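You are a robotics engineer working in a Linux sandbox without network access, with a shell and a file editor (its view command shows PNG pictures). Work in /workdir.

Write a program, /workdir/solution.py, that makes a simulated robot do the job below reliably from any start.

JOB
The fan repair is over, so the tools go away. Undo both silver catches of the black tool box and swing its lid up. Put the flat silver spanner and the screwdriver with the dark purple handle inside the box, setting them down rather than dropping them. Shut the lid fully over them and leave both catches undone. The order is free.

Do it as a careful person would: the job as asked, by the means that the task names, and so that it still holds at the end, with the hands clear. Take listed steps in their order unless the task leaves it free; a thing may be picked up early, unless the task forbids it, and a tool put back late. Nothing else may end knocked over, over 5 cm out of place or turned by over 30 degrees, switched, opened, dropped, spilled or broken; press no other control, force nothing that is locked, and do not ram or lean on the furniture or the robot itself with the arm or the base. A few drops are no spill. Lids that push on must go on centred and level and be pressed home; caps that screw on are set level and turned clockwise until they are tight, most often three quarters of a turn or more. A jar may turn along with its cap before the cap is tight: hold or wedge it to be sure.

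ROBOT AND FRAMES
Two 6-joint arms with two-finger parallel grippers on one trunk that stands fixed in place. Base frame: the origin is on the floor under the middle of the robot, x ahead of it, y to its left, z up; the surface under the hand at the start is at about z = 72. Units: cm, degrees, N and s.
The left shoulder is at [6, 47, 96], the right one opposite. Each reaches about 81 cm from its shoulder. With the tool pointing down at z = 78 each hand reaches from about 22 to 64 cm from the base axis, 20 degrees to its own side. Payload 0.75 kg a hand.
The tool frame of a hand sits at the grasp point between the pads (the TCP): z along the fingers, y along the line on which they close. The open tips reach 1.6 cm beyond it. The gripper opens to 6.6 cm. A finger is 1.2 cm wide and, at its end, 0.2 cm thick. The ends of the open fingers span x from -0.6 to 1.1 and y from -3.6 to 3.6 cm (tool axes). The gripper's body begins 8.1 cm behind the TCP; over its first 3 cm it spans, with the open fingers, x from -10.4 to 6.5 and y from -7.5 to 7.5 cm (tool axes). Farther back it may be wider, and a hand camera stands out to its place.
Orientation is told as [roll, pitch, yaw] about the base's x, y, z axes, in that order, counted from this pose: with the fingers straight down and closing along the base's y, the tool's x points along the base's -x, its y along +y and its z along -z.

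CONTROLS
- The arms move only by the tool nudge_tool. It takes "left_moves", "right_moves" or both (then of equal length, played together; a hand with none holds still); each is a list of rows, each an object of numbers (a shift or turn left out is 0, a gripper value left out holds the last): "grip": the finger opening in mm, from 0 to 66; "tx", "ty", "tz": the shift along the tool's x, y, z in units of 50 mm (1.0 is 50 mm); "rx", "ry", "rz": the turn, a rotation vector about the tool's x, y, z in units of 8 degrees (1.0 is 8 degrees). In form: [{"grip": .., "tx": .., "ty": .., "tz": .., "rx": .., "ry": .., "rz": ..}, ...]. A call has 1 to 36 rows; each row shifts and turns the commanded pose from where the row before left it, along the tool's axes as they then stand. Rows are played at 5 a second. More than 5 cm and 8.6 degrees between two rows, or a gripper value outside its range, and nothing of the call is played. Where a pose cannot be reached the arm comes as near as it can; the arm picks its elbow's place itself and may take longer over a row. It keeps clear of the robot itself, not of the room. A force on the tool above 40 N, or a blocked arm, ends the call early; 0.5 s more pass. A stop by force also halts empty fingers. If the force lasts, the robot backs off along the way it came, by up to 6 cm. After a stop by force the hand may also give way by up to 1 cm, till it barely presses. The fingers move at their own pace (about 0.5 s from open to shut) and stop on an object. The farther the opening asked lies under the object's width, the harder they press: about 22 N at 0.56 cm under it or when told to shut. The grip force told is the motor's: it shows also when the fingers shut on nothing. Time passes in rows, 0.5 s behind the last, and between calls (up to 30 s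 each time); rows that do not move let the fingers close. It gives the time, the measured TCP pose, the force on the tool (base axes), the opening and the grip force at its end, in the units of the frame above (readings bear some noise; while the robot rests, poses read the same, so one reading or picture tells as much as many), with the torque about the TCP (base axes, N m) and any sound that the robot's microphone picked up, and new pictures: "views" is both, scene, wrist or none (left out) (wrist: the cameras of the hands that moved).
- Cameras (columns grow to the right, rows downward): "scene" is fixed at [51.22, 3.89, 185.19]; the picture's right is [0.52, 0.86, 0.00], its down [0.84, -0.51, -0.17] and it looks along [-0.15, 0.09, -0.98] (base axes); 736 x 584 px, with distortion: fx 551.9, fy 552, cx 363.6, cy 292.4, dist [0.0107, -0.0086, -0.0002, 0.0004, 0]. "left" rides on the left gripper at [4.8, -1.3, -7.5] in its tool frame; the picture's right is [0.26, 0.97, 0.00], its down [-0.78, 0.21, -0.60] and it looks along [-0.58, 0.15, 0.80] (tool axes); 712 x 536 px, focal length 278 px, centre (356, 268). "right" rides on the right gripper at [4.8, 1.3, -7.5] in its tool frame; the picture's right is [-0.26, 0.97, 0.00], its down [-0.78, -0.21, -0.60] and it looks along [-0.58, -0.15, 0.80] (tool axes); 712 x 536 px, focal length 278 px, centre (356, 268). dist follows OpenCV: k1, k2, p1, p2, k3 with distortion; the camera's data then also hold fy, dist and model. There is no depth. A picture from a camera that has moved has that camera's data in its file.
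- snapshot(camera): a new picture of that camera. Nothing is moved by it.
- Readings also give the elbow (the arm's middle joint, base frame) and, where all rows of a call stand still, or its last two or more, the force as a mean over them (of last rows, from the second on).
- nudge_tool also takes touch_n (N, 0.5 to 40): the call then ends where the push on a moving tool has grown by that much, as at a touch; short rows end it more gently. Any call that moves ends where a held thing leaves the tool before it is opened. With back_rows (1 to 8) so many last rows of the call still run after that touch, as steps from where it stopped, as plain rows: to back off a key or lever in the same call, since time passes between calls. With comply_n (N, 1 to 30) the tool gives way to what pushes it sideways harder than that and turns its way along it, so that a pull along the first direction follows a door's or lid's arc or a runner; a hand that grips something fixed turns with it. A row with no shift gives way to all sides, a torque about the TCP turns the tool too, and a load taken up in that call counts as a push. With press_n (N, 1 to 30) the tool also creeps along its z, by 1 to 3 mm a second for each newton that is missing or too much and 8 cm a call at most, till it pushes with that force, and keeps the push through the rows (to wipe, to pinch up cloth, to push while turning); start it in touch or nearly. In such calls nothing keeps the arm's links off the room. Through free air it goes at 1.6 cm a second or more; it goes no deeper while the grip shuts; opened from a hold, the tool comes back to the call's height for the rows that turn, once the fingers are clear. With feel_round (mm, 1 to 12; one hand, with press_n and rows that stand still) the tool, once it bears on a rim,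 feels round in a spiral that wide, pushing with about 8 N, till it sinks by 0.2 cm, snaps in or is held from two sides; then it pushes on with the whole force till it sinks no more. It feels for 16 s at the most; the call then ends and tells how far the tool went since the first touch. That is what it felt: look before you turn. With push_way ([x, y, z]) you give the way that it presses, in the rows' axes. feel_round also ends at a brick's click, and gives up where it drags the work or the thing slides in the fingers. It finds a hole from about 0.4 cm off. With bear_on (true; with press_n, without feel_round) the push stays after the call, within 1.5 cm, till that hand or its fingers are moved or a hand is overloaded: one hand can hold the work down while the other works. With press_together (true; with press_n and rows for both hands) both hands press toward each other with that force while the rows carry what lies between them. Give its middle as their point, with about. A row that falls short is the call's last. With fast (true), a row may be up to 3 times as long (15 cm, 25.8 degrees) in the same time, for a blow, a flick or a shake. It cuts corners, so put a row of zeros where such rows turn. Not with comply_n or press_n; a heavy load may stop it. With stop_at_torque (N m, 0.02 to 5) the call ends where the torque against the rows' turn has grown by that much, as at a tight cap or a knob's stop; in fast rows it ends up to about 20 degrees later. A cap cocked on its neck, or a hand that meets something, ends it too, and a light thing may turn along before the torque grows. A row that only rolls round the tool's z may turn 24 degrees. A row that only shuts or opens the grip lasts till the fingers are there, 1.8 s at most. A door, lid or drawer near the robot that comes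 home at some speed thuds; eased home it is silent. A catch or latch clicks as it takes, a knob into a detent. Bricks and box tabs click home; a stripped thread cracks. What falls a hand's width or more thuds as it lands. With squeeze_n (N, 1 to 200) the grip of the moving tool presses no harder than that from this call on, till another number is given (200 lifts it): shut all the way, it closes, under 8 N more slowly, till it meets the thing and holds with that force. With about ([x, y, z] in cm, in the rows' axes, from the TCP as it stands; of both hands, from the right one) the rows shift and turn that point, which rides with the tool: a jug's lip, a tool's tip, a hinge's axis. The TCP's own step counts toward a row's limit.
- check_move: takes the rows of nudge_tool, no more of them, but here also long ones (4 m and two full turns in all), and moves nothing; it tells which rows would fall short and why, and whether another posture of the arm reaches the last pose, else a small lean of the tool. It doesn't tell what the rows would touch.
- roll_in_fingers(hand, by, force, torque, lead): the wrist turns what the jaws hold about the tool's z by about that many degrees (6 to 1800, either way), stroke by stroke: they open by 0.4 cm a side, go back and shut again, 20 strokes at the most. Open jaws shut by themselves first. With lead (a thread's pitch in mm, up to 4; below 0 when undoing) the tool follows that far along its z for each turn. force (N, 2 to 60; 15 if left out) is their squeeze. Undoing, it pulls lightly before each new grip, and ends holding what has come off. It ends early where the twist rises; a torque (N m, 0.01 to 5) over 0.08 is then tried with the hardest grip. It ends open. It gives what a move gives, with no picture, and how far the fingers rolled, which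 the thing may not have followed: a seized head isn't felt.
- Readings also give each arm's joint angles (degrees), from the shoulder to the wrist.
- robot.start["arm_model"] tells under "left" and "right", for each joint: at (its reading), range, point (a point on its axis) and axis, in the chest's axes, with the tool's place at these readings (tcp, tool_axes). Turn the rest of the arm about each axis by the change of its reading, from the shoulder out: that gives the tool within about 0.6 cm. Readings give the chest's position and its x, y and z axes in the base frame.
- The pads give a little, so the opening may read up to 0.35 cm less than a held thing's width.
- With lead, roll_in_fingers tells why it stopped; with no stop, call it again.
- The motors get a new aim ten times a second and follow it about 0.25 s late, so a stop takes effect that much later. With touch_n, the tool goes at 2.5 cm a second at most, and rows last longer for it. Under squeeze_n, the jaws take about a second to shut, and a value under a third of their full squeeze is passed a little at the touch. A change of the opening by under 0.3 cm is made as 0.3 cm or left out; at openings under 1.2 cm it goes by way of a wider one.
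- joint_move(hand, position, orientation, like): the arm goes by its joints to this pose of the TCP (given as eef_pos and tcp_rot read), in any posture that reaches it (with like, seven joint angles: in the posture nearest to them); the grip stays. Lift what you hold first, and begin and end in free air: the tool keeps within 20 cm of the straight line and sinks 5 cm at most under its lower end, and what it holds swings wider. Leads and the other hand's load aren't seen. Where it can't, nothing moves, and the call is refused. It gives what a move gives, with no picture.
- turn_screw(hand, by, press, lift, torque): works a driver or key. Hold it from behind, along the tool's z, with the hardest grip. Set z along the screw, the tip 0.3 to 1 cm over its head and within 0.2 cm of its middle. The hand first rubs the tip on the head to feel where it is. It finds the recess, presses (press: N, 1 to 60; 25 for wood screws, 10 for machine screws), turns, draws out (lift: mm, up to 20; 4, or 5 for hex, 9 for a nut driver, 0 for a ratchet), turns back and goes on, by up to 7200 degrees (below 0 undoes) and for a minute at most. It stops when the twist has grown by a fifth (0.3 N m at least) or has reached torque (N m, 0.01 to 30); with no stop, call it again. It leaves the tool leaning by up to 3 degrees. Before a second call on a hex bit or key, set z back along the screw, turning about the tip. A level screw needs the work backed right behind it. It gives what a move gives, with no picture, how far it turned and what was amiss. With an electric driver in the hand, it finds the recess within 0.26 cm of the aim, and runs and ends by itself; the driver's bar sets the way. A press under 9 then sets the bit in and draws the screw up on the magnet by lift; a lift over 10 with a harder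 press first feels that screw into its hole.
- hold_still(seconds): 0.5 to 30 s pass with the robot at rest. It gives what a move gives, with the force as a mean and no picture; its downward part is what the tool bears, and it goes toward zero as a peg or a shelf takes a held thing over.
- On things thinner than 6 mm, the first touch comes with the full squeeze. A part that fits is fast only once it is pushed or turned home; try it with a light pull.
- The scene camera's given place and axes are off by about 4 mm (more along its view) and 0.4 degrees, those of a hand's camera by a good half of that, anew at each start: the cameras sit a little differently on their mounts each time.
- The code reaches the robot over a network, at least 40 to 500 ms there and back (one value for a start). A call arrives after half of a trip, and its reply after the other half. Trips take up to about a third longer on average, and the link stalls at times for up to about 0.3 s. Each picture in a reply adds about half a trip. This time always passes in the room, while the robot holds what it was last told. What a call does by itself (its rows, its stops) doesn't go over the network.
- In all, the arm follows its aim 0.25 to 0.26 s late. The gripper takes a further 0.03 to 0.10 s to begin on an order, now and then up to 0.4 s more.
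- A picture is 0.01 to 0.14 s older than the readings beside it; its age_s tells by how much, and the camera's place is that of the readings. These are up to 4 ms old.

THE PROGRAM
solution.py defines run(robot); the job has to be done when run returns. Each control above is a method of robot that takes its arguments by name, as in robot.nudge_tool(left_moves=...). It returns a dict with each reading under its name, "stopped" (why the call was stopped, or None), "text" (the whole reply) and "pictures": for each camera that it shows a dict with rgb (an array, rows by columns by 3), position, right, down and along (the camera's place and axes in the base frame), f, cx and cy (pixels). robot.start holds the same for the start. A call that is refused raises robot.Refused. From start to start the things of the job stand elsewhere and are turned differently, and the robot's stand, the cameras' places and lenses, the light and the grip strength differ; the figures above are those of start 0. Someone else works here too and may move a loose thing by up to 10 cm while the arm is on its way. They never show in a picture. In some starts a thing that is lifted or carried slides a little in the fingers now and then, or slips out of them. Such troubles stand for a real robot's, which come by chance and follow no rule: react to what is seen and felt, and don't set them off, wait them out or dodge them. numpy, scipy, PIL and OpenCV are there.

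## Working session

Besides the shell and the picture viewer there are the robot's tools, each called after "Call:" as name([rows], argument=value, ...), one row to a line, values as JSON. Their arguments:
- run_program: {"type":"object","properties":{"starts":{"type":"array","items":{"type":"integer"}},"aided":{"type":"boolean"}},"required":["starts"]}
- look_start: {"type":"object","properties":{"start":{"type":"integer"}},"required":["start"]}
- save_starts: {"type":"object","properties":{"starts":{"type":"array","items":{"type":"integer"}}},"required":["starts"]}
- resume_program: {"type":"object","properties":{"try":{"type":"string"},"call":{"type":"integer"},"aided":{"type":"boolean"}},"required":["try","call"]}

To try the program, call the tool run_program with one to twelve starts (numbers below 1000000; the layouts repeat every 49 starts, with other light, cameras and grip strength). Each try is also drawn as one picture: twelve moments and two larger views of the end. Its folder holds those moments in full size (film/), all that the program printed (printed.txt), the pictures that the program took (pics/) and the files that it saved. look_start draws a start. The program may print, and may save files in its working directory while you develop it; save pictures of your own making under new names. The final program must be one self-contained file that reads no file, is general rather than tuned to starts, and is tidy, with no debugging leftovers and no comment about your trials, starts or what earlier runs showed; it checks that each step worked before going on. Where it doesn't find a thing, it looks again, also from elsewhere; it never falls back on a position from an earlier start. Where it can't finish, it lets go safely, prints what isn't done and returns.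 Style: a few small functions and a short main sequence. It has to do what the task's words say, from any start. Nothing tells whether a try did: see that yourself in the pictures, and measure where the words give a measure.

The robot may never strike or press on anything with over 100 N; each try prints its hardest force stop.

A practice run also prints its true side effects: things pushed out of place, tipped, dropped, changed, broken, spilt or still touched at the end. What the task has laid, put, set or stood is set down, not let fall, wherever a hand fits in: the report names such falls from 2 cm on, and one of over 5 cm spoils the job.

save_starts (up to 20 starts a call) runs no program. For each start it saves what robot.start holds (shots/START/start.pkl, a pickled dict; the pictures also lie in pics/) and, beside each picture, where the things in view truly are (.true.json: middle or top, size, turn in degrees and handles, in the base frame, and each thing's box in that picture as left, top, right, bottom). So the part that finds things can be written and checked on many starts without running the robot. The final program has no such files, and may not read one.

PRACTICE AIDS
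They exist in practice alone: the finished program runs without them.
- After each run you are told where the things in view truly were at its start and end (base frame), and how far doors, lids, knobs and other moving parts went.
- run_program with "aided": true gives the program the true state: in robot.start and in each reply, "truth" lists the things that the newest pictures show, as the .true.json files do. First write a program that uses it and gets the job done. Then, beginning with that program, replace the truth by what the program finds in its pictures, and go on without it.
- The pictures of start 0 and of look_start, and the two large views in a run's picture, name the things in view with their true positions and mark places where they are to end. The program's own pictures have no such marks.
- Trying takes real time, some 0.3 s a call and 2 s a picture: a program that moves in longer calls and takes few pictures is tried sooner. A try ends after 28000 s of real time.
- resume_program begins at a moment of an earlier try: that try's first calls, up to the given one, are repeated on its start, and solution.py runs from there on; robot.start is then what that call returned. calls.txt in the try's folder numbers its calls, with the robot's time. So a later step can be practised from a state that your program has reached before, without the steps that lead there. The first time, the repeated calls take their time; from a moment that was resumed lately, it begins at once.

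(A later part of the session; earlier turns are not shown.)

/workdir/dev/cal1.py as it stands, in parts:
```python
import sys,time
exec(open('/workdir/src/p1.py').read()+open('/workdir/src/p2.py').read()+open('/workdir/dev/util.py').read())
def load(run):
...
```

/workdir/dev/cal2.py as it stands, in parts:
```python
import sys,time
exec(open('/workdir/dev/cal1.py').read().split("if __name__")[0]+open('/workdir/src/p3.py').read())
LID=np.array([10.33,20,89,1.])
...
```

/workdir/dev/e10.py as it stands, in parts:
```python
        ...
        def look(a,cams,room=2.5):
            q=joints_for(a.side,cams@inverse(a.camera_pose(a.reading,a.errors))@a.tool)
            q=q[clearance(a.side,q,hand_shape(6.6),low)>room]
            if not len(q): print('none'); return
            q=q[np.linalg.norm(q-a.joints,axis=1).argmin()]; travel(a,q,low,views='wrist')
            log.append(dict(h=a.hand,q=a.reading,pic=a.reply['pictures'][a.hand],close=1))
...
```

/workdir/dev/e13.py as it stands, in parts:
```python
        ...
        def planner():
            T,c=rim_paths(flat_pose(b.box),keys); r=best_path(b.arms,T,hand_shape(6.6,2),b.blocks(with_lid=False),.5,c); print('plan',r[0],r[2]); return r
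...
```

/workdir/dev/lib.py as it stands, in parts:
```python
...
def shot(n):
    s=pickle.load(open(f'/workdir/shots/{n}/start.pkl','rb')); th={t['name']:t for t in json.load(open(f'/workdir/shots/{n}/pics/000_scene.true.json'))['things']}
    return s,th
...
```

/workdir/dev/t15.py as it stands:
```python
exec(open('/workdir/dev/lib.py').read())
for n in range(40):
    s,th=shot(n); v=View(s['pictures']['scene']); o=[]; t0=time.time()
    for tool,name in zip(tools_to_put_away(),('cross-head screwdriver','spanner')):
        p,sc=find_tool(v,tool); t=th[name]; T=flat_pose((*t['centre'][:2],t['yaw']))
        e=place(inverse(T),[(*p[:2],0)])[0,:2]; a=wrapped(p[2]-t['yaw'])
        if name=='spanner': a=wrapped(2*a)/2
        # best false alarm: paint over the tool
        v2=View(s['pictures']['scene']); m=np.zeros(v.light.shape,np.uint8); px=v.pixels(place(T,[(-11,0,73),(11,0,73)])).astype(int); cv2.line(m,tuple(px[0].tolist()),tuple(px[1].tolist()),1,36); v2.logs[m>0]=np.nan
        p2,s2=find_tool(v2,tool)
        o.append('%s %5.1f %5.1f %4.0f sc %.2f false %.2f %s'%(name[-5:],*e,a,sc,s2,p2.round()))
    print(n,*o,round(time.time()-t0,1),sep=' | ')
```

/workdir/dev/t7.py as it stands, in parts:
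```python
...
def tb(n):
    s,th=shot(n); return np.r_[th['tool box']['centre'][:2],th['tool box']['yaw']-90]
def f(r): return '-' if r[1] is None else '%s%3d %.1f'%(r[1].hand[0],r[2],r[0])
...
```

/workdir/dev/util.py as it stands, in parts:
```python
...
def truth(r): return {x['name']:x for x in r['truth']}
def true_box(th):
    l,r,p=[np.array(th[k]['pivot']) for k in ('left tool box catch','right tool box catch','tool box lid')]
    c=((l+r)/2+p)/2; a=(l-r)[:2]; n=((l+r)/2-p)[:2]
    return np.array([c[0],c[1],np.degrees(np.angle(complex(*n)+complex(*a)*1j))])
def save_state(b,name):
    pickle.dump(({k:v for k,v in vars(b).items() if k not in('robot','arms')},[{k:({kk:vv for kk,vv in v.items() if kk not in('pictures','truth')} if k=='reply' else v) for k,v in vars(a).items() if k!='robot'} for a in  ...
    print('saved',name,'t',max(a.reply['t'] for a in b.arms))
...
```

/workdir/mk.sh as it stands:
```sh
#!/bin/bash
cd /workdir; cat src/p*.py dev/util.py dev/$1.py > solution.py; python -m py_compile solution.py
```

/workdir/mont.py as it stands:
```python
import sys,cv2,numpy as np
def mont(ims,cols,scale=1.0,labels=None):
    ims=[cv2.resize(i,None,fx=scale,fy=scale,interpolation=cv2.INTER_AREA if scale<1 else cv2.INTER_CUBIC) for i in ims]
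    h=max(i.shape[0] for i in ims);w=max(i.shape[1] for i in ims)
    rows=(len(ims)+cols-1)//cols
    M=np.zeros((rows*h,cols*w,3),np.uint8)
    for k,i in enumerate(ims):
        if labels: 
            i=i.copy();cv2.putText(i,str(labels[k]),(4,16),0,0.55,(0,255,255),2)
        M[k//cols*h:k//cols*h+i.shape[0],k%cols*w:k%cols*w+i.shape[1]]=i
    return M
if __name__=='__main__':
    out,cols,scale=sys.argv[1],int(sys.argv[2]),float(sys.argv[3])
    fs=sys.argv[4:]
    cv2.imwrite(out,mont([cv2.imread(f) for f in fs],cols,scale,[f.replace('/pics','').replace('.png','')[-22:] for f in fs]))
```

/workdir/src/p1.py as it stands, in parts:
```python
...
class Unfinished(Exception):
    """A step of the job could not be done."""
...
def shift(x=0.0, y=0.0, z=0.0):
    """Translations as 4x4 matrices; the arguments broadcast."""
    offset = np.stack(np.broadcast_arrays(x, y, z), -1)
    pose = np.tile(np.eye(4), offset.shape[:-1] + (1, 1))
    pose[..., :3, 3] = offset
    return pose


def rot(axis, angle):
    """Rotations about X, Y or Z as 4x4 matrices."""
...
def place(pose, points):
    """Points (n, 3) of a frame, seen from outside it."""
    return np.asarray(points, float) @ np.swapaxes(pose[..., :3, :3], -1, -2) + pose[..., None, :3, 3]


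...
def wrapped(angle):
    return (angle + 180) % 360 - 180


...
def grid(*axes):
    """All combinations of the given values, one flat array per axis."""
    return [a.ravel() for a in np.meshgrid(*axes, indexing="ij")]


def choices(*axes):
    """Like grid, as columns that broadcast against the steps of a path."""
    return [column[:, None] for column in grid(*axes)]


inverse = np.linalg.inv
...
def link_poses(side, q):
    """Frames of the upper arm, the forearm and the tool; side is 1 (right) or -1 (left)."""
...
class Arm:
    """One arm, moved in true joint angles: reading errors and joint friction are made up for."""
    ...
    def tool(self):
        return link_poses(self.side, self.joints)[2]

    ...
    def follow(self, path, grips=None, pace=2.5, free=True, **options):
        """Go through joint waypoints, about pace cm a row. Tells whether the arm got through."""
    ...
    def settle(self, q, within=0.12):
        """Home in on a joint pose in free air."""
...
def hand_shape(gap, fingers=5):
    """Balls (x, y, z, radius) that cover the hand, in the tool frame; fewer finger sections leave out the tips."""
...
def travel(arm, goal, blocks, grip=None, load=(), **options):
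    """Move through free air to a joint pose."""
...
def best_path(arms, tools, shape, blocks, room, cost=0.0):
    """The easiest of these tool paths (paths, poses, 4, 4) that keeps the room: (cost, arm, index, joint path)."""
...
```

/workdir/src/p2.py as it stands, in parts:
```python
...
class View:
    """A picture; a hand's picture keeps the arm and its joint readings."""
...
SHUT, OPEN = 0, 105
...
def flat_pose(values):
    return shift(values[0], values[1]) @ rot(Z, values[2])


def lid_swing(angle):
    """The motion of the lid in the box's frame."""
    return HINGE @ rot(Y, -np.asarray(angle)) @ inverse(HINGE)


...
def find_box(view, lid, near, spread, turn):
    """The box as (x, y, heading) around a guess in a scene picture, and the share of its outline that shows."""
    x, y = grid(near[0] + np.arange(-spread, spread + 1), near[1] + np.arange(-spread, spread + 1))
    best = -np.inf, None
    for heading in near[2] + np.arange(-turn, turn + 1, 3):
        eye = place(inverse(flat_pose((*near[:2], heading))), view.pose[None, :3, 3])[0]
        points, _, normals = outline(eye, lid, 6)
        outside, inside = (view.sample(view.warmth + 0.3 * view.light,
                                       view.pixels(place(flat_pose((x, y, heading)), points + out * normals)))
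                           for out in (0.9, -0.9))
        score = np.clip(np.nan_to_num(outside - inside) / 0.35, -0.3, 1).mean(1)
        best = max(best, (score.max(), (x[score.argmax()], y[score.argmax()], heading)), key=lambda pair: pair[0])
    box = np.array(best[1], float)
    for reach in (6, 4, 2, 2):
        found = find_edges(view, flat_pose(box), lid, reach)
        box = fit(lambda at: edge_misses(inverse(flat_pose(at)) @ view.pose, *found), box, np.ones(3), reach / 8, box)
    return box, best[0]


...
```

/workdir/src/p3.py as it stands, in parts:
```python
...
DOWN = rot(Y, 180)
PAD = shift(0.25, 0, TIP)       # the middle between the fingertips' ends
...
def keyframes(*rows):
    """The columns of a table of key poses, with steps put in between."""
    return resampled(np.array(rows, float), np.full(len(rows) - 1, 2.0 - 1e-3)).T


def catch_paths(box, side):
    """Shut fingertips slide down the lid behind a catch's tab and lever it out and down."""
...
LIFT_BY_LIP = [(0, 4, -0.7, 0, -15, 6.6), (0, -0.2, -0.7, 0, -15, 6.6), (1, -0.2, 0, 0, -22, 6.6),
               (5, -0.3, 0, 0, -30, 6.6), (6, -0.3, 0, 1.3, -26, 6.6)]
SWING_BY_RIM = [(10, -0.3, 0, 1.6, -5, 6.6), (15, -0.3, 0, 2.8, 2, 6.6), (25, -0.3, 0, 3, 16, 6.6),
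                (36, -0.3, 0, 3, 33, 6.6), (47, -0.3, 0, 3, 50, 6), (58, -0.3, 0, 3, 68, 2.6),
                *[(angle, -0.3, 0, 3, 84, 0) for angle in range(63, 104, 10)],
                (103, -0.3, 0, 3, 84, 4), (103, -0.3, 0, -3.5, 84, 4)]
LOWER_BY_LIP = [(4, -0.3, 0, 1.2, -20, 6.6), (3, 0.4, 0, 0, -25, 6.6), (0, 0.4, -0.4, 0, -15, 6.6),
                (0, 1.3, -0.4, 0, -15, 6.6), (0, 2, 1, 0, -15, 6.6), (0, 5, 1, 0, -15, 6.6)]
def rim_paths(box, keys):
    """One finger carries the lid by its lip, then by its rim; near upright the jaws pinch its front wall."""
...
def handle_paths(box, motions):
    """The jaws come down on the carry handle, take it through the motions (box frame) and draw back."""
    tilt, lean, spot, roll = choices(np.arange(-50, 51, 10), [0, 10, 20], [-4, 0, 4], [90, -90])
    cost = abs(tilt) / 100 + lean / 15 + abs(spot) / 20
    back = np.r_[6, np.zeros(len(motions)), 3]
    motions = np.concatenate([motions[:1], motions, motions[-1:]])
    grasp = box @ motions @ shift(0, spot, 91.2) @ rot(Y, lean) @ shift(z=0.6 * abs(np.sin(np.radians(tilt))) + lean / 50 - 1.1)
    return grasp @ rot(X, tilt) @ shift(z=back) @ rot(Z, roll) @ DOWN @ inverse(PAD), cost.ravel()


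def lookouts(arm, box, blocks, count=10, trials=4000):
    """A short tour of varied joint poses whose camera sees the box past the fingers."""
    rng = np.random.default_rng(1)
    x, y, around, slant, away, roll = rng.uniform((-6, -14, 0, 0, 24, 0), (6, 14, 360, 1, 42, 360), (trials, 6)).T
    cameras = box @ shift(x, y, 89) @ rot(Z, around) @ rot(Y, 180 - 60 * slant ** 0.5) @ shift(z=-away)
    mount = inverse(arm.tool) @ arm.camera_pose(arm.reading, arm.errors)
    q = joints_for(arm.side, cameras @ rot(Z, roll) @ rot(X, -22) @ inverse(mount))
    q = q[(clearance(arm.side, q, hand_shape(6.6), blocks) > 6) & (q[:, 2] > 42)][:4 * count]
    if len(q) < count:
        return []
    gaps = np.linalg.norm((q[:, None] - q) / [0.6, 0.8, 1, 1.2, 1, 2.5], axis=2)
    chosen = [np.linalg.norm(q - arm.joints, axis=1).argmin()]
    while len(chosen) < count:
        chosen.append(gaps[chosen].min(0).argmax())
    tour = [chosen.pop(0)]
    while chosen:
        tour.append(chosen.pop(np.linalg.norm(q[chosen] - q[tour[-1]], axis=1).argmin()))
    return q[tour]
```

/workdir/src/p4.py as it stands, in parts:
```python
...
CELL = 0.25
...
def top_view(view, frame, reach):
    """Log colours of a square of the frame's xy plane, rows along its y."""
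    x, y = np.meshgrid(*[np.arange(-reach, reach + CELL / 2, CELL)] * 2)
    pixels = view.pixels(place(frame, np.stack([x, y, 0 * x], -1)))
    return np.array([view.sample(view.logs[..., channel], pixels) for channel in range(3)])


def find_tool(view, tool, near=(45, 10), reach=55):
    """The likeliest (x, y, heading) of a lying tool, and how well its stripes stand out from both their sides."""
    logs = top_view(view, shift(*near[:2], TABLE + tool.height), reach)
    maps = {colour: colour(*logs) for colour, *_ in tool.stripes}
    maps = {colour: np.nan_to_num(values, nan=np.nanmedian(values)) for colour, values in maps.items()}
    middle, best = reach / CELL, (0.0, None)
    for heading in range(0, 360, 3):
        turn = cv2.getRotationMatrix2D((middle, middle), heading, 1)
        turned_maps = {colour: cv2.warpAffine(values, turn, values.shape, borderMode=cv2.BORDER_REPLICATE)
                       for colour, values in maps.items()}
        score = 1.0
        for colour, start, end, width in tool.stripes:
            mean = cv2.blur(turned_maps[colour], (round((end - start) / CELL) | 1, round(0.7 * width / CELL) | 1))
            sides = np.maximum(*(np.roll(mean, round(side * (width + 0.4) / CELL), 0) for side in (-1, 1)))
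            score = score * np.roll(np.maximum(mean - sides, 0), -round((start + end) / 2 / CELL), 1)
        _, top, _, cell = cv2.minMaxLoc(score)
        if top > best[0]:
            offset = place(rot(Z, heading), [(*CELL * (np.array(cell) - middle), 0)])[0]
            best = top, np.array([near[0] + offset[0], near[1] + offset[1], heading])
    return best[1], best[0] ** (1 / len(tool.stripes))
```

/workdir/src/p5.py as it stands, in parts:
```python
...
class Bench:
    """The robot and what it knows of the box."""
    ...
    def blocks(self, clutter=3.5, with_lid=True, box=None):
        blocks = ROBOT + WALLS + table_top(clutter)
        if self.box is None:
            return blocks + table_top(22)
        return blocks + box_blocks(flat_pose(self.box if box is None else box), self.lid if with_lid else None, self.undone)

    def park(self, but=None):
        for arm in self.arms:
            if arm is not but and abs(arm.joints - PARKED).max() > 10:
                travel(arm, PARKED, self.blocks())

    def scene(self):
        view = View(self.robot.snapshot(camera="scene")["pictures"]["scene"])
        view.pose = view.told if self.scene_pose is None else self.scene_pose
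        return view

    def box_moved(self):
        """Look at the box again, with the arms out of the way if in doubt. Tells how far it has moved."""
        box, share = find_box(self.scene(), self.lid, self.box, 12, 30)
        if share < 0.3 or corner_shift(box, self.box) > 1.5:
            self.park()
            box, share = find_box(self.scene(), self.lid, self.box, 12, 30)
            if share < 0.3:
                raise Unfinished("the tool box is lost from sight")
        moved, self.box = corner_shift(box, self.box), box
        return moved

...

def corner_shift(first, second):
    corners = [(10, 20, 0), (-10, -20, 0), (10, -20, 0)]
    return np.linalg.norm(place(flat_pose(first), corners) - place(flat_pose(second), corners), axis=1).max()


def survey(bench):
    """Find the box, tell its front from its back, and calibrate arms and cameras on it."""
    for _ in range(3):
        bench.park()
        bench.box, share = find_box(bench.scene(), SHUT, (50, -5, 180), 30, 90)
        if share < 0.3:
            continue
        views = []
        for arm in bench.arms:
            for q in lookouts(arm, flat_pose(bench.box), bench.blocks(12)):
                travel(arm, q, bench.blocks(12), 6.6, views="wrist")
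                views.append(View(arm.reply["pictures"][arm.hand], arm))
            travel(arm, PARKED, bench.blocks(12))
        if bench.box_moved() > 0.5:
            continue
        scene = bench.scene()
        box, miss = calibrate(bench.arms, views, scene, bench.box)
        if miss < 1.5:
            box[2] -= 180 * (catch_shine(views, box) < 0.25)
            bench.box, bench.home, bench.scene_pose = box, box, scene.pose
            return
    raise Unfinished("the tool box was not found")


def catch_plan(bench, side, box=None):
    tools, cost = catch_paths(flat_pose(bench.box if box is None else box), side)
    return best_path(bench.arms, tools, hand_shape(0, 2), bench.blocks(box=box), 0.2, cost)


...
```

```bash
cd /workdir; sed -i 's/maps = {colour: np.nan_to_num(values, nan=np.nanmedian(values)) for/maps = {colour: np.fmax(values, np.nanmedian(values)) for/' src/p4.py; python dev/t15.py; cat > dev/t16.py <<'E'
exec(open('/workdir/dev/lib.py').read())
ims=[];L=[int(a) for a in sys.argv[1:]]
for n in L:
    s,th=shot(n); v=View(s['pictures']['scene'])
    l=top_view(v,shift(45,10,72.5),55); ims.append(np.nan_to_num(np.exp(l).transpose(1,2,0)[...,::-1]-4).clip(0,255).astype(np.uint8)[::-1].copy())
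cv2.imwrite('v/a.png',mont(ims,4,1,L))
E
python dev/t16.py 19 21 22 27 31 32 5 11
```

```text
0 | river  -0.6  -0.6   -2 sc 0.76 false 0.53 [113.  46. 342.] | anner   0.1  -1.0    0 sc 1.01 false 0.53 [ 75.  54. 321.] | 1.0
1 | river  -0.5  -1.2    1 sc 0.71 false 0.03 [17. 66. 60.] | anner  -1.1  -1.0    0 sc 0.95 false 0.33 [ 87. -36.  12.] | 1.0
2 | river   0.8   0.0    5 sc 0.64 false 0.41 [ 69.  55. 312.] | anner   1.7   0.6   -2 sc 0.72 false 0.54 [ -1.  68. 261.] | 1.0
3 | river   0.3   0.5   -3 sc 0.77 false 0.49 [ 85.  47. 324.] | anner  -0.6  -0.6    0 sc 0.87 false 0.37 [103.  54. 171.] | 1.0
4 | river  -0.1   0.3   -4 sc 0.79 false 0.11 [ 43.  18. 339.] | anner  -0.2  -0.1    1 sc 0.68 false 0.22 [52. 16.  0.] | 0.9
5 | river   0.2  -1.2    1 sc 0.65 false 0.51 [ 72.  57. 156.] | anner  -0.8  -0.9   -1 sc 1.01 false 0.39 [ 78.  61. 117.] | 1.0
6 | river  -0.8  -0.6   -5 sc 0.75 false 0.07 [ 24.  22. 240.] | anner  -0.3   1.0    0 sc 1.08 false 0.24 [43. 12.  3.] | 0.9
7 | river  -0.4  -1.2   -2 sc 0.56 false 0.13 [ 63.  62. 105.] | anner   0.4   1.3   -2 sc 0.97 false 0.45 [ 76. -40.   6.] | 1.0
8 | river  -0.6   0.7    2 sc 0.51 false 0.13 [ 74.  48. 165.] | anner   0.4   0.5    1 sc 0.78 false 0.25 [ 9. 50. 51.] | 0.9
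9 | river  -0.9   0.2    3 sc 0.70 false 0.43 [ 74.  57. 312.] | anner   1.8  -1.0   -2 sc 0.65 false 0.35 [72. 42. 27.] | 1.0
10 | river  -0.5  -0.0    4 sc 0.66 false 0.06 [61. 40. 78.] | anner  -0.5   0.4   -1 sc 1.04 false 0.27 [ 39. -45. 168.] | 1.0
11 | river  -0.2  -0.4   -3 sc 0.54 false 0.08 [ 63.  41. 180.] | anner   0.1  -0.4    1 sc 0.55 false 0.29 [  3.  70. 258.] | 0.9
12 | river  -0.6  -0.2    4 sc 0.60 false 0.48 [ 74.  57. 156.] | anner   1.8   0.4   -1 sc 0.64 false 0.34 [ 75.  49. 324.] | 1.0
13 | river  -0.2  -0.6   -3 sc 0.57 false 0.48 [ 72.  57. 156.] | anner  -0.7  -0.3    0 sc 0.54 false 0.29 [ 21.  48. 201.] | 1.0
14 | river  -0.7  -0.7   -2 sc 0.75 false 0.14 [ 69.  45. 165.] | anner  -1.0  -0.6   -1 sc 0.73 false 0.60 [ 85. -40. 186.] | 1.1
15 | river   0.2   0.7    2 sc 0.68 false 0.04 [ 75. -56. 162.] | anner  -0.6   0.0   -1 sc 0.74 false 0.27 [ 57.  16. 318.] | 1.0
16 | river   0.6   0.9    0 sc 0.86 false 0.17 [ 77.  48. 351.] | anner  -0.9  -1.6   -1 sc 0.83 false 0.42 [ 71. -43.   3.] | 1.0
17 | river   0.5   0.8   -1 sc 0.72 false 0.04 [ 70. -60. 156.] | anner   1.3  -0.3    1 sc 0.83 false 0.25 [ 43.   3. 267.] | 1.0
18 | river  -0.6  -0.9   -1 sc 0.64 false 0.13 [ 76.  43. 168.] | anner  -0.5   0.2   -1 sc 0.81 false 0.30 [ 74.  46. 144.] | 1.0
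19 | river  -0.2  -0.7   -4 sc 0.63 false 0.41 [ 83.  52. 123.] | anner  -0.4   0.4    2 sc 0.52 false 0.31 [ 78.  52. 144.] | 1.0
20 | river   0.0  -0.2   -4 sc 0.81 false 0.08 [ 17. -38. 315.] | anner  -0.0   0.1   -1 sc 0.73 false 0.18 [67. 37. 30.] | 1.1
21 | river  -0.8   0.2   -4 sc 0.63 false 0.46 [ 84.  57. 171.] | anner  -0.7   0.7    2 sc 0.57 false 0.32 [ 80.  52. 144.] | 1.0
22 | river  -0.5   0.5    3 sc 0.92 false 0.56 [ 72.  57. 156.] | anner   0.2  -0.4    0 sc 1.01 false 0.41 [ 74. -42. 183.] | 1.1
23 | river   0.5   0.2    2 sc 0.87 false 0.14 [ 86.  35. 348.] | anner  -0.3   0.6   -2 sc 0.80 false 0.26 [21. 33. 78.] | 1.0
24 | river  -0.4  -0.3   -6 sc 0.65 false 0.12 [ 68.  42. 297.] | anner  -0.8  -0.0   -2 sc 0.90 false 0.48 [ 82. -42. 183.] | 1.1
25 | river   0.0  -0.2    3 sc 0.61 false 0.12 [ 80.  53. 318.] | anner   0.6  -0.3   -1 sc 0.97 false 0.37 [ 80.  52. 144.] | 1.1
26 | river  -0.1   0.4   -1 sc 0.82 false 0.07 [52. 32. 42.] | anner  -0.3  -0.8    0 sc 1.13 false 0.23 [ 2. 52. 72.] | 1.0
27 | river   0.9   0.3    4 sc 0.79 false 0.10 [ 74.  43. 168.] | anner   0.1  -1.0    0 sc 0.92 false 0.57 [48. 63.  0.] | 1.1
28 | river  -0.7  -0.9    0 sc 0.51 false 0.42 [ 76.  58. 165.] | anner  -0.8  -0.4    0 sc 0.86 false 0.38 [ 77.  52. 144.] | 1.0
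29 | river   0.4  -0.5    4 sc 0.71 false 0.19 [71. 63. 87.] | anner   0.2  -0.5   -1 sc 0.95 false 0.43 [ 87. -51. 258.] | 1.0
30 | river  -1.0   0.7   -3 sc 0.66 false 0.48 [ 81.  57. 168.] | anner  -0.7   0.9    1 sc 0.97 false 0.36 [ 85.  49. 147.] | 1.1
31 | river  -0.2  -0.2    1 sc 0.66 false 0.06 [ 59. -34. 123.] | anner   5.5  -0.5  -10 sc 0.35 false 0.22 [ 81. -55. 252.] | 1.0
32 | river  -0.6  -0.4   -2 sc 0.49 false 0.42 [ 86.  67. 285.] | anner   7.4 -33.0    8 sc 0.49 false 0.49 [  2.  61. 255.] | 1.0
33 | river   0.1   0.5   -3 sc 0.74 false 0.06 [67. 35. 78.] | anner  -0.3   0.4   -1 sc 0.92 false 0.29 [47.  5.  6.] | 1.0
34 | river   0.3   0.0    0 sc 0.52 false 0.07 [ 24.  36. 114.] | anner  -1.0   0.3   -2 sc 0.77 false 0.22 [ 35.  15. 321.] | 1.0
35 | river   0.4  -0.2   -1 sc 0.66 false 0.05 [ 29.  24. 210.] | anner  -0.1  -0.0    0 sc 0.95 false 0.22 [ 52.   6. 177.] | 1.0
36 | river   0.5  -0.2    0 sc 0.78 false 0.05 [ 29.   2. 297.] | anner   1.1  -0.2    1 sc 0.83 false 0.45 [ 51. -45. 177.] | 1.1
37 | river   0.5   0.2   -5 sc 0.74 false 0.05 [ 63.  33. 291.] | anner   0.7   0.3   -1 sc 0.92 false 0.21 [50. 14.  0.] | 1.1
38 | river  -0.7   0.6    0 sc 0.71 false 0.07 [ 25. -20. 240.] | anner   1.0   0.4    2 sc 0.90 false 0.25 [-13.  50. 189.] | 1.1
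39 | river  -0.3  -0.6    3 sc 0.68 false 0.09 [ 81.  48. 168.] | anner  -0.0  -0.8   -2 sc 0.55 false 0.28 [ 81.  51. 324.] | 1.0
```

View /workdir/v/a.png

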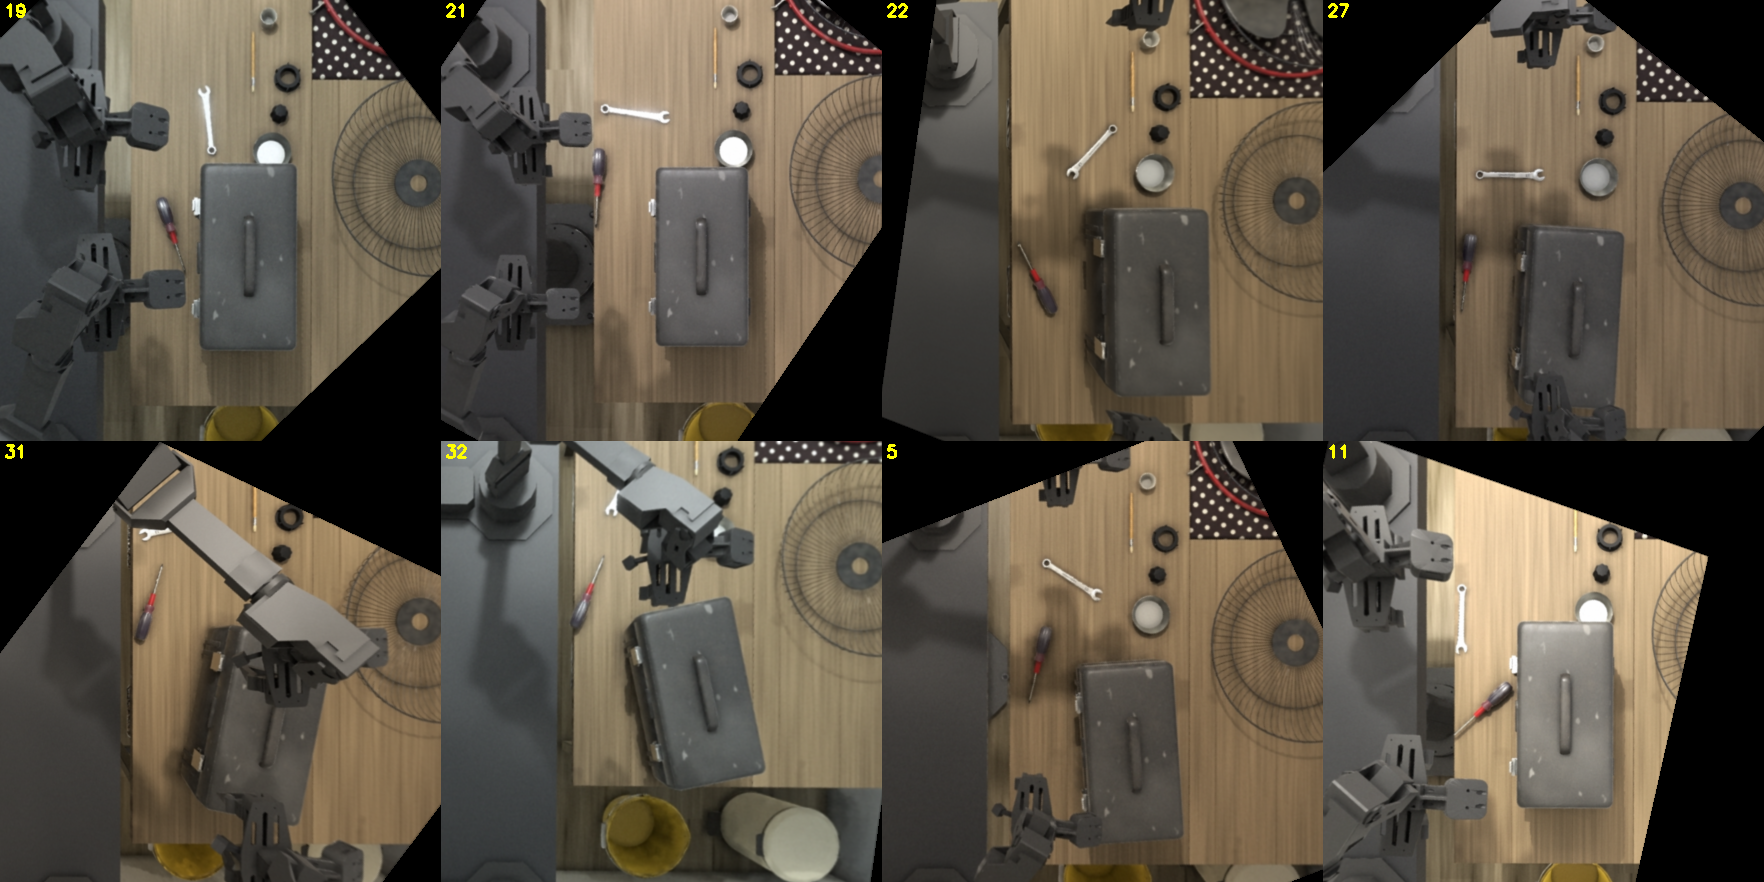

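```bash
cd /workdir; python - <<'E'
s=open('src/p4.py').read()
s=s.replace("round(0.7 * width / CELL) | 1","round(0.85 * width / CELL) | 1").replace("round(side * (width + 0.4) / CELL)","round(side * (width / 2 + 1.7) / CELL)")
s=s.replace('''        if top > best[0]:
            offset = place(rot(Z, heading), [(*CELL * (np.array(cell) - middle), 0)])[0]
            best = top, np.array([near[0] + offset[0], near[1] + offset[1], heading])
''','''        x, y, _ = place(flat_pose((*near[:2], heading)), [(*CELL * (np.array(cell) - middle), 0)])[0]
        if top > best[0] and 17 < x < 67 and -50 < y < 62:
            best = top, np.array([x, y, heading])
''')
open('src/p4.py','w').write(s)
E
python dev/t15.py | awk '{print}' | cut -c1-150
```

```text
0 | river  -0.6  -0.6   -2 sc 0.75 false 0.33 [ 66.  55. 261.] | anner   0.1  -1.0    0 sc 1.02 false 0.25 [ 43.  10. 180.] | 1.2
1 | river  -0.5  -1.2    1 sc 0.71 false 0.03 [25. 27. 57.] | anner  -1.1  -1.0    0 sc 1.00 false 0.27 [ 46.  11. 174.] | 1.2
2 | river   0.8   0.2    2 sc 0.64 false 0.36 [65. 60. 96.] | anner   2.2   0.6   -2 sc 0.78 false 0.29 [ 26.  38. 321.] | 1.2
3 | river   0.3   0.5   -3 sc 0.75 false 0.07 [ 21. -40.  54.] | anner  -0.6  -0.6    0 sc 0.86 false 0.23 [30. 54. 18.] | 1.2
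4 | river  -0.1   0.4   -1 sc 0.77 false 0.09 [ 43.  18. 339.] | anner   0.0  -0.1    1 sc 0.70 false 0.25 [ 57.  22. 129.] | 1.1
5 | river   0.2  -1.0    1 sc 0.65 false 0.06 [ 37. -45. 252.] | anner  -0.6  -0.9   -1 sc 0.99 false 0.22 [ 19.   8. 273.] | 1.3
6 | river  -0.7  -0.8   -2 sc 0.74 false 0.08 [ 24.  23. 237.] | anner  -0.3   1.0    0 sc 1.08 false 0.25 [42. 12.  6.] | 1.1
7 | river  -0.2  -1.4    1 sc 0.56 false 0.12 [ 63.  62. 108.] | anner   0.6   1.3   -2 sc 0.97 false 0.23 [46. -0.  0.] | 1.2
8 | river  -0.6   0.7    2 sc 0.51 false 0.05 [66. 45. 78.] | anner   0.4   0.5    1 sc 0.82 false 0.28 [ 32.  12. 147.] | 1.1
9 | river  -1.0   0.3    0 sc 0.70 false 0.05 [ 46.  28. 231.] | anner   1.8  -1.0   -2 sc 0.68 false 0.19 [ 18.  49. 249.] | 1.1
10 | river  -0.5  -0.2    1 sc 0.64 false 0.06 [ 63.  35. 291.] | anner  -0.5   0.4   -1 sc 1.02 false 0.29 [ 39. -45. 168.] | 1.0
11 | river  -0.1  -0.4    0 sc 0.54 false 0.09 [ 62.  41. 180.] | anner  -0.4  -0.4    1 sc 0.51 false 0.28 [ 35.   5. 246.] | 1.0
12 | river  -0.6  -0.1    1 sc 0.59 false 0.04 [ 54.  50. 237.] | anner   2.5   0.4   -1 sc 0.67 false 0.31 [ 21.  40. 102.] | 1.0
13 | river  -0.2  -0.4    0 sc 0.57 false 0.04 [ 24. -40.  63.] | anner  -0.2  -0.3    0 sc 0.57 false 0.32 [ 21.  48. 201.] | 1.0
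14 | river  -0.8  -0.6    1 sc 0.73 false 0.10 [ 62.  42. 198.] | anner  -0.7  -0.6   -1 sc 0.70 false 0.41 [ 30. -41. 351.] | 1.0
15 | river   0.2   0.7    2 sc 0.68 false 0.03 [ 18. -25. 309.] | anner  -0.6   0.0   -1 sc 0.73 false 0.39 [ 57.  15. 141.] | 0.9
16 | river   0.6   0.9    0 sc 0.86 false 0.15 [ 62.  47. 192.] | anner  -0.6  -1.6   -1 sc 0.82 false 0.41 [ 63. -43.   9.] | 1.0
17 | river   0.5   0.8   -1 sc 0.72 false 0.03 [ 44.  -4. 240.] | anner   1.3  -0.3    1 sc 0.83 false 0.25 [55. 13.  0.] | 1.0
18 | river  -0.6  -0.9   -1 sc 0.63 false 0.06 [ 65.  38. 219.] | anner  -0.5   0.2   -1 sc 0.88 false 0.20 [50. 16.  0.] | 1.0
19 | river  -0.3  -0.7   -1 sc 0.63 false 0.04 [ 53.  54. 240.] | anner   0.1   0.4   -1 sc 0.58 false 0.21 [ 54.  25. 207.] | 1.0
20 | river   0.3  -0.1   -1 sc 0.77 false 0.08 [ 17. -38. 312.] | anner  -0.5  -0.2   -1 sc 0.79 false 0.22 [67. 37. 30.] | 1.0
21 | river  -0.7   0.1   -1 sc 0.61 false 0.05 [ 59.  55. 240.] | anner  -0.4   0.7    2 sc 0.63 false 0.27 [18. 61. 90.] | 1.0
22 | river  -0.7   0.5    0 sc 0.89 false 0.04 [ 52.  47. 240.] | anner   0.4  -0.4    0 sc 1.01 false 0.20 [ 57.  22. 156.] | 1.0
23 | river   0.5   0.2    2 sc 0.88 false 0.04 [58. 39. 90.] | anner  -0.3   0.6   -2 sc 0.78 false 0.36 [20. 32. 78.] | 1.0
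24 | river  -0.5  -0.5   -3 sc 0.64 false 0.08 [ 64.  48. 129.] | anner  -0.8  -0.0   -2 sc 0.90 false 0.32 [17. 48. 90.] | 1.0
25 | river   0.0  -0.2    3 sc 0.60 false 0.06 [ 59. -45.  81.] | anner   0.6  -0.3   -1 sc 0.98 false 0.26 [18. 52. 90.] | 0.9
26 | river  -0.1   0.4   -1 sc 0.81 false 0.07 [52. 32. 45.] | anner  -0.0  -0.8    0 sc 1.14 false 0.20 [ 45.  -3. 177.] | 0.9
27 | river   0.9   0.2    1 sc 0.77 false 0.05 [ 54.  47. 240.] | anner   0.6  -1.0    0 sc 0.92 false 0.15 [58. 21. 99.] | 1.0
28 | river  -0.7  -0.9    0 sc 0.51 false 0.04 [ 53.  54. 237.] | anner  -0.8  -0.4    0 sc 0.90 false 0.25 [ 18.  56. 222.] | 1.0
29 | river   0.5  -0.4    1 sc 0.69 false 0.07 [ 54.  60. 240.] | anner   0.2  -0.5   -1 sc 1.00 false 0.23 [ 58.  33. 123.] | 1.0
30 | river  -1.2   0.8    0 sc 0.66 false 0.05 [ 58.  52. 246.] | anner  -0.4   0.9    1 sc 1.01 false 0.23 [ 62.  25. 276.] | 1.0
31 | river  -0.3  -0.2   -2 sc 0.66 false 0.06 [ 45. -39. 192.] | anner   2.0  -0.3   14 sc 0.38 false 0.24 [ 35.  53. 237.] | 1.1
32 | river  -0.6  -0.4   -2 sc 0.49 false 0.07 [ 63.  60. 195.] | anner  23.5  26.8  -58 sc 0.19 false 0.20 [ 26.  57. 108.] | 1.1
33 | river   0.1   0.5    0 sc 0.73 false 0.06 [67. 35. 81.] | anner  -0.1   0.4   -1 sc 0.93 false 0.32 [52.  6.  6.] | 1.0
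34 | river   0.3   0.0    0 sc 0.53 false 0.07 [ 24.  36. 114.] | anner  -0.7   0.3   -2 sc 0.81 false 0.22 [ 35.  15. 318.] | 1.0
35 | river   0.1  -0.2   -1 sc 0.66 false 0.06 [29. 26. 72.] | anner  -0.1  -0.0    0 sc 0.95 false 0.24 [ 53.   6. 177.] | 1.0
36 | river   0.5  -0.2    0 sc 0.78 false 0.05 [ 29.   2. 297.] | anner   1.2  -0.3   -2 sc 0.83 false 0.49 [ 51. -45. 177.] | 1.0
37 | river   0.6   0.2   -2 sc 0.73 false 0.05 [ 64.  25. 297.] | anner   0.7   0.3   -1 sc 0.95 false 0.22 [52. 14.  0.] | 1.0
38 | river  -0.7   0.6    0 sc 0.71 false 0.07 [ 25. -20. 243.] | anner   1.0   0.4    2 sc 0.89 false 0.24 [32.  7. 33.] | 1.1
39 | river  -0.3  -0.6    3 sc 0.66 false 0.05 [ 59.  53. 246.] | anner  -0.5  -0.8   -2 sc 0.59 false 0.22 [ 64.  27. 135.] | 1.0
```

```bash
cd /workdir; sed -i 's/-50 < y < 62/-40 < y < 62/' src/p4.py; python - <<'E'
s=open('src/p3.py').read()
s=s.replace("back = np.r_[6, np.zeros(len(motions)), 3]","back = np.r_[4, np.zeros(len(motions)), 4]")
a=s.index('def lookouts')
s=s[:a]+'''def fork_paths(box, goal):
    """The open jaws straddle the carry handle, twist against it and so slide the box to the goal."""
    share, twist, back = keyframes((0, 60, 5), (0, 60, 0), (0, 33, 0), (0.5, 33, 0), (1, 33, 0), (1, 60, 0), (1, 60, 5))
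    tilt, spot, roll = choices(np.arange(-40, 41, 10), [-2, 0, 2], [0, 180])
    way = 1 if goal[2] > box[2] else -1
    fork = flat_pose((box + share[:, None] * (goal - box)).T) @ shift(0, spot, 91.2) @ rot(Z, -way * twist) @ rot(Y, tilt)
    tips = fork @ shift(z=back + abs(tilt) / 200 - 1.1)
    return tips @ rot(Z, roll) @ DOWN @ inverse(PAD), (abs(tilt) / 40 + abs(spot) / 4).ravel()


'''+s[a:]
open('src/p3.py','w').write(s)

s=open('src/p2.py').read()
s=s.replace('''        score = np.clip(np.nan_to_num(outside - inside) / 0.35, -0.3, 1).mean(1)
        best = max(best, (score.max(), (x[score.argmax()], y[score.argmax()], heading)), key=lambda pair: pair[0])
    box = np.array(best[1], float)
''','''        steps = np.clip((outside - inside) / 0.35, -0.3, 1)
        scores = np.nansum(steps, 1) / len(points)
        top = scores.argmax()
        best = max(best, (scores[top], x[top], y[top], heading, np.nanmean(steps[top])))
    box = np.array(best[1:4], float)
''').replace("best = -np.inf, None\n    for heading in near","best = (-np.inf,)\n    for heading in near").replace("return box, best[0]","return box, best[4]")
open('src/p2.py','w').write(s)

s=open('src/p5.py').read()
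a=s.index('    def box_moved'); b=s.index('def corner_shift')
s=s[:a]+'''    def look(self):
        """With the arms out of the way, find the box anew and see whether its lid is open. Gives the picture."""
        self.park()
        for _ in range(3):
            view = self.scene()
            fits = {lid: find_box(view, lid, self.box, 12, 36) for lid in (SHUT, OPEN)}
            lid = max(fits, key=lambda state: fits[state][1])
            if fits[lid][1] > 0.35:
                self.box, self.lid = fits[lid][0], lid
                return view
        raise Unfinished("the tool box is lost from sight")

    def box_stayed(self, within):
        return corner_shift(find_box(self.scene(), self.lid, self.box, 12, 30)[0], self.box) < within

    def approach(self, planner, grip):
        """Bring an arm to the start of the planner's path; plan anew if the box has been moved meanwhile."""
        trusted = False
        for _ in range(4):
            _, arm, _, path = planner()
            if arm is None:
                raise Unfinished("the tool box is out of reach")
            travel(arm, path[0], self.blocks(), grip)
            if trusted or self.box_stayed(1.2):
                arm.settle(path[0], 0.3)
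                return arm, path
            before = self.box
            self.look()
            trusted = corner_shift(before, self.box) < 0.5
        raise Unfinished("the tool box does not stay in its place")


'''+s[b:]
s=s.replace("if bench.box_moved() > 0.5:","if not bench.box_stayed(0.5):")
a=s.index('def catch_plan')
s=s[:a]+'''def slide_box(bench, goal):
    arm, path = bench.approach(lambda: bench.plan(fork_paths(bench.box, goal), 6.6), 6.6)
    arm.follow(path[1:], pace=0.8, free=False)
    bench.look()


def catch_plan(bench, side, box):
    return bench.plan(catch_paths(flat_pose(box), side), 0, box)


def reachable_place(bench, side):
    """A place for the box, not far from its own, where this catch is well within reach."""
    moves = np.transpose(grid([0, -2, -4, -6], [0], np.arange(-30, 31, 5)))
    for move in sorted(moves, key=lambda step: abs(step) @ (4, 0, 1)):
        if catch_plan(bench, side, bench.home + move)[1]:
            return bench.home + move + (-0.7, 0, 4 * np.sign(move[2]))
    raise Unfinished("a catch is out of reach")


def undo_catch(bench, side):
    for _ in range(6):
        if not catch_plan(bench, side, bench.box)[1]:
            slide_box(bench, reachable_place(bench, side))
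            continue
        arm, path = bench.approach(lambda: catch_plan(bench, side, bench.box), 0)
        arm.follow(path[:2], pace=1)
        arm.settle(path[1])
        arm.heard = ""
        if not arm.follow(path[2:], pace=0.6, free=False):
            arm.follow(path[-3:], pace=1, free=False)
        bench.undone += [side] * ("click" in arm.heard)
        bench.look()
        if side in bench.undone:
            return
    raise Unfinished("a catch did not come undone")


def return_box(bench):
    for _ in range(3):
        if np.linalg.norm((bench.box - bench.home) / (2.5, 2.5, 10)) > 1:
            slide_box(bench, bench.home)


def swing_by_handle(bench, planner):
    arm, path = bench.approach(planner, 5.5)
    arm.follow(path[1:2], pace=1)
    arm.settle(path[1], 0.2)
    arm.follow(path[1:2], 0, free=False)
    held = 1.4 < arm.gap < 3.2 and arm.follow(path[2:-1], pace=1, free=False)
    arm.follow([arm.joints], 5.5, free=False)
    arm.follow([path[-1 if held else 0]], pace=1)


def swing_by_rim(bench, table):
    keys = keyframes(*table)
    arm, path = bench.approach(lambda: bench.plan(rim_paths(flat_pose(bench.box), keys), 6.6, lid=False), keys[5, 0])
    arm.follow(path[1:], keys[5, 1:], pace=0.8, free=False)


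def swing_lid(bench, goal):
    """Open or shut the lid: by the carry handle if an arm can follow it all the way, else by the rim."""
    motions = lid_swing(np.linspace(0, 103, 21))[::1 if goal == OPEN else -1]

    def handle_plan():
        return bench.plan(handle_paths(flat_pose(bench.box), motions), 5.5, lid=False)

    for _ in range(3):
        if handle_plan()[1]:
            swing_by_handle(bench, handle_plan)
        else:
            swing_by_rim(bench, LIFT_BY_LIP + SWING_BY_RIM if goal == OPEN else SWING_BY_RIM[::-1] + LOWER_BY_LIP)
        bench.lid = goal
        bench.look()
        if bench.lid == goal:
            return
    raise Unfinished("the lid did not follow")


'''
s=s.replace('''    def park(self, but=None):
        for arm in self.arms:
            if arm is not but and abs''','''    def plan(self, paths, gap, box=None, lid=True):
        """The best of these paths (tool poses, costs) at the box; the fingertips are free to touch."""
        return best_path(self.arms, paths[0], hand_shape(gap, 2), self.blocks(with_lid=lid, box=box), 0.3, paths[1])

    def park(self):
        for arm in self.arms:
            if abs''')
open('src/p5.py','w').write(s)
E
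cat >> dev/util.py <<'E'
def short(r):
    if 'truth' not in r: return ''
    th=truth(r); o=[f"{k[:1] if 'catch' in k else 'lid'} {v['now']}" for k,v in th.items() if 'now' in v and 'tool box' in k]
    return ' '.join(o+[f"{k[-3:]} {v['centre']} {v['yaw']} t{v['tilt']}" for k,v in th.items() if k in('tool box',)])
def trace():
    import sys
    play=Arm.play; look=Bench.look; plan=Bench.plan
    def p(self,points,free,**o):
        h=len(self.heard); ok=play(self,points,free,**o); r=self.reply
        if not free or not ok or len(self.heard)>h:
            e=(self.tool@PAD)[:3,3]-(link_poses(self.side,points[-1,:6])[2]@PAD)[:3,3]
            print(' ',sys._getframe(2).f_code.co_name,self.hand[0],r['t'],'n',len(points)-1,'err',e,'gap',self.gap,short(r),self.heard[h:],'' if ok else 'NOT OK %s'%r['stopped'])
        return ok
    def l(self):
        v=look(self); print('look',self.box,self.lid,[round(float(find_box(v,s,self.box,3,6)[1]),2) for s in(SHUT,OPEN)]); return v
    Arm.play=p; Bench.look=l
E
cat > dev/e14.py <<'E'
def run(robot):
    trace(); b=Bench(robot); survey(b); print('survey',b.box,true_box(truth(robot.start))); save_state(b,'s1')
    for side in sorted((-1,1),key=lambda side:catch_plan(b,side,b.box)[0]): undo_catch(b,side)
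    return_box(b); save_state(b,'s2')
    swing_lid(b,OPEN); save_state(b,'s3')
    r=robot.snapshot(camera='scene'); B=inverse(flat_pose(true_box(truth(r))))
    for k,v in truth(r).items():
        p=place(B,[v['centre']])[0] if 'centre' in v else [99,99]
        if abs(p[0])<10 and abs(p[1])<20 and 'box' not in k: print('INSIDE',k,p,v['yaw']-truth(r)['tool box']['yaw'],v['size'])
    swing_lid(b,SHUT)
E
./mk.sh e14; cat > dev/t17.py <<'E'
exec(open('/workdir/dev/t7.py').read().split("if __name__")[0])
for n in (6,12,16,20,24,26,29):
    b=Bench(R); b.box=b.home=tb(n); b.box[2]=wrapped(b.box[2]); o=[]; t=time.time()
    for side in sorted((-1,1),key=lambda side:catch_plan(b,side,b.box)[0]):
        if not catch_plan(b,side,b.box)[1]:
            g=reachable_place(b,side); o.append((side,g-b.home,f(b.plan(fork_paths(b.box,g),6.6)))); b.box=g
        o.append(f(catch_plan(b,side,b.box))); b.undone.append(side)
    o.append(f(b.plan(fork_paths(b.box,b.home),6.6))); b.box=b.home
    o.append(f(b.plan(handle_paths(flat_pose(b.box), lid_swing(np.linspace(0, 103, 21))), 5.5, lid=False)))
    print(n,b.home,*o,round(time.time()-t,1))
E
python dev/t17.py
```

```text
6 [46.7 -7.8  4. ] (-1, array([ -0.7,   0. , -19. ]), 'r 20 0.7') r427 2.5 (1, array([-0.7,  0. , 29. ]), 'r 25 2.1') l142 2.3 r 20 0.7 r136 3.9 0.7
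12 [45.6 -5.2  6. ] (-1, array([ -0.7,   0. , -19. ]), 'r 20 0.7') r421 2.8 (1, array([-0.7,  0. , 19. ]), 'l 10 2.1') l142 2.3 r 20 0.7 l 27 3.3 0.5
16 [47.5 -2.  11. ] (-1, array([ -0.7,   0. , -34. ]), 'r 14 1.1') r427 2.3 (1, array([-0.7,  0. , 14. ]), 'l  8 1.8') l142 2.4 r 14 1.1 l 25 2.8 0.7
20 [ 42.6 -26.5 -54. ] r283 1.1 r355 1.7 r 26 0.4 r154 2.0 0.7
24 [44.7 -4.5  0. ] (-1, array([ -0.7,   0. , -14. ]), 'r 20 0.7') r427 2.3 (1, array([-0.7,  0. , 24. ]), 'l 10 2.0') l142 2.3 r 20 0.7 l 47 4.0 0.6
26 [ 48.6 -19.1  -4. ] r295 6.1 (1, array([ -6.7,   0. , -34. ]), 'r 26 0.4') r421 3.1 r 27 0.5 r 98 3.1 0.7
29 [46.9  4.3 -9. ] (-1, array([ -0.7,   0. , -19. ]), 'r  6 2.3') r427 2.3 (1, array([-0.7,  0. , 29. ]), 'l 14 1.1') l142 2.3 r  8 1.9 r170 3.0 0.7
```

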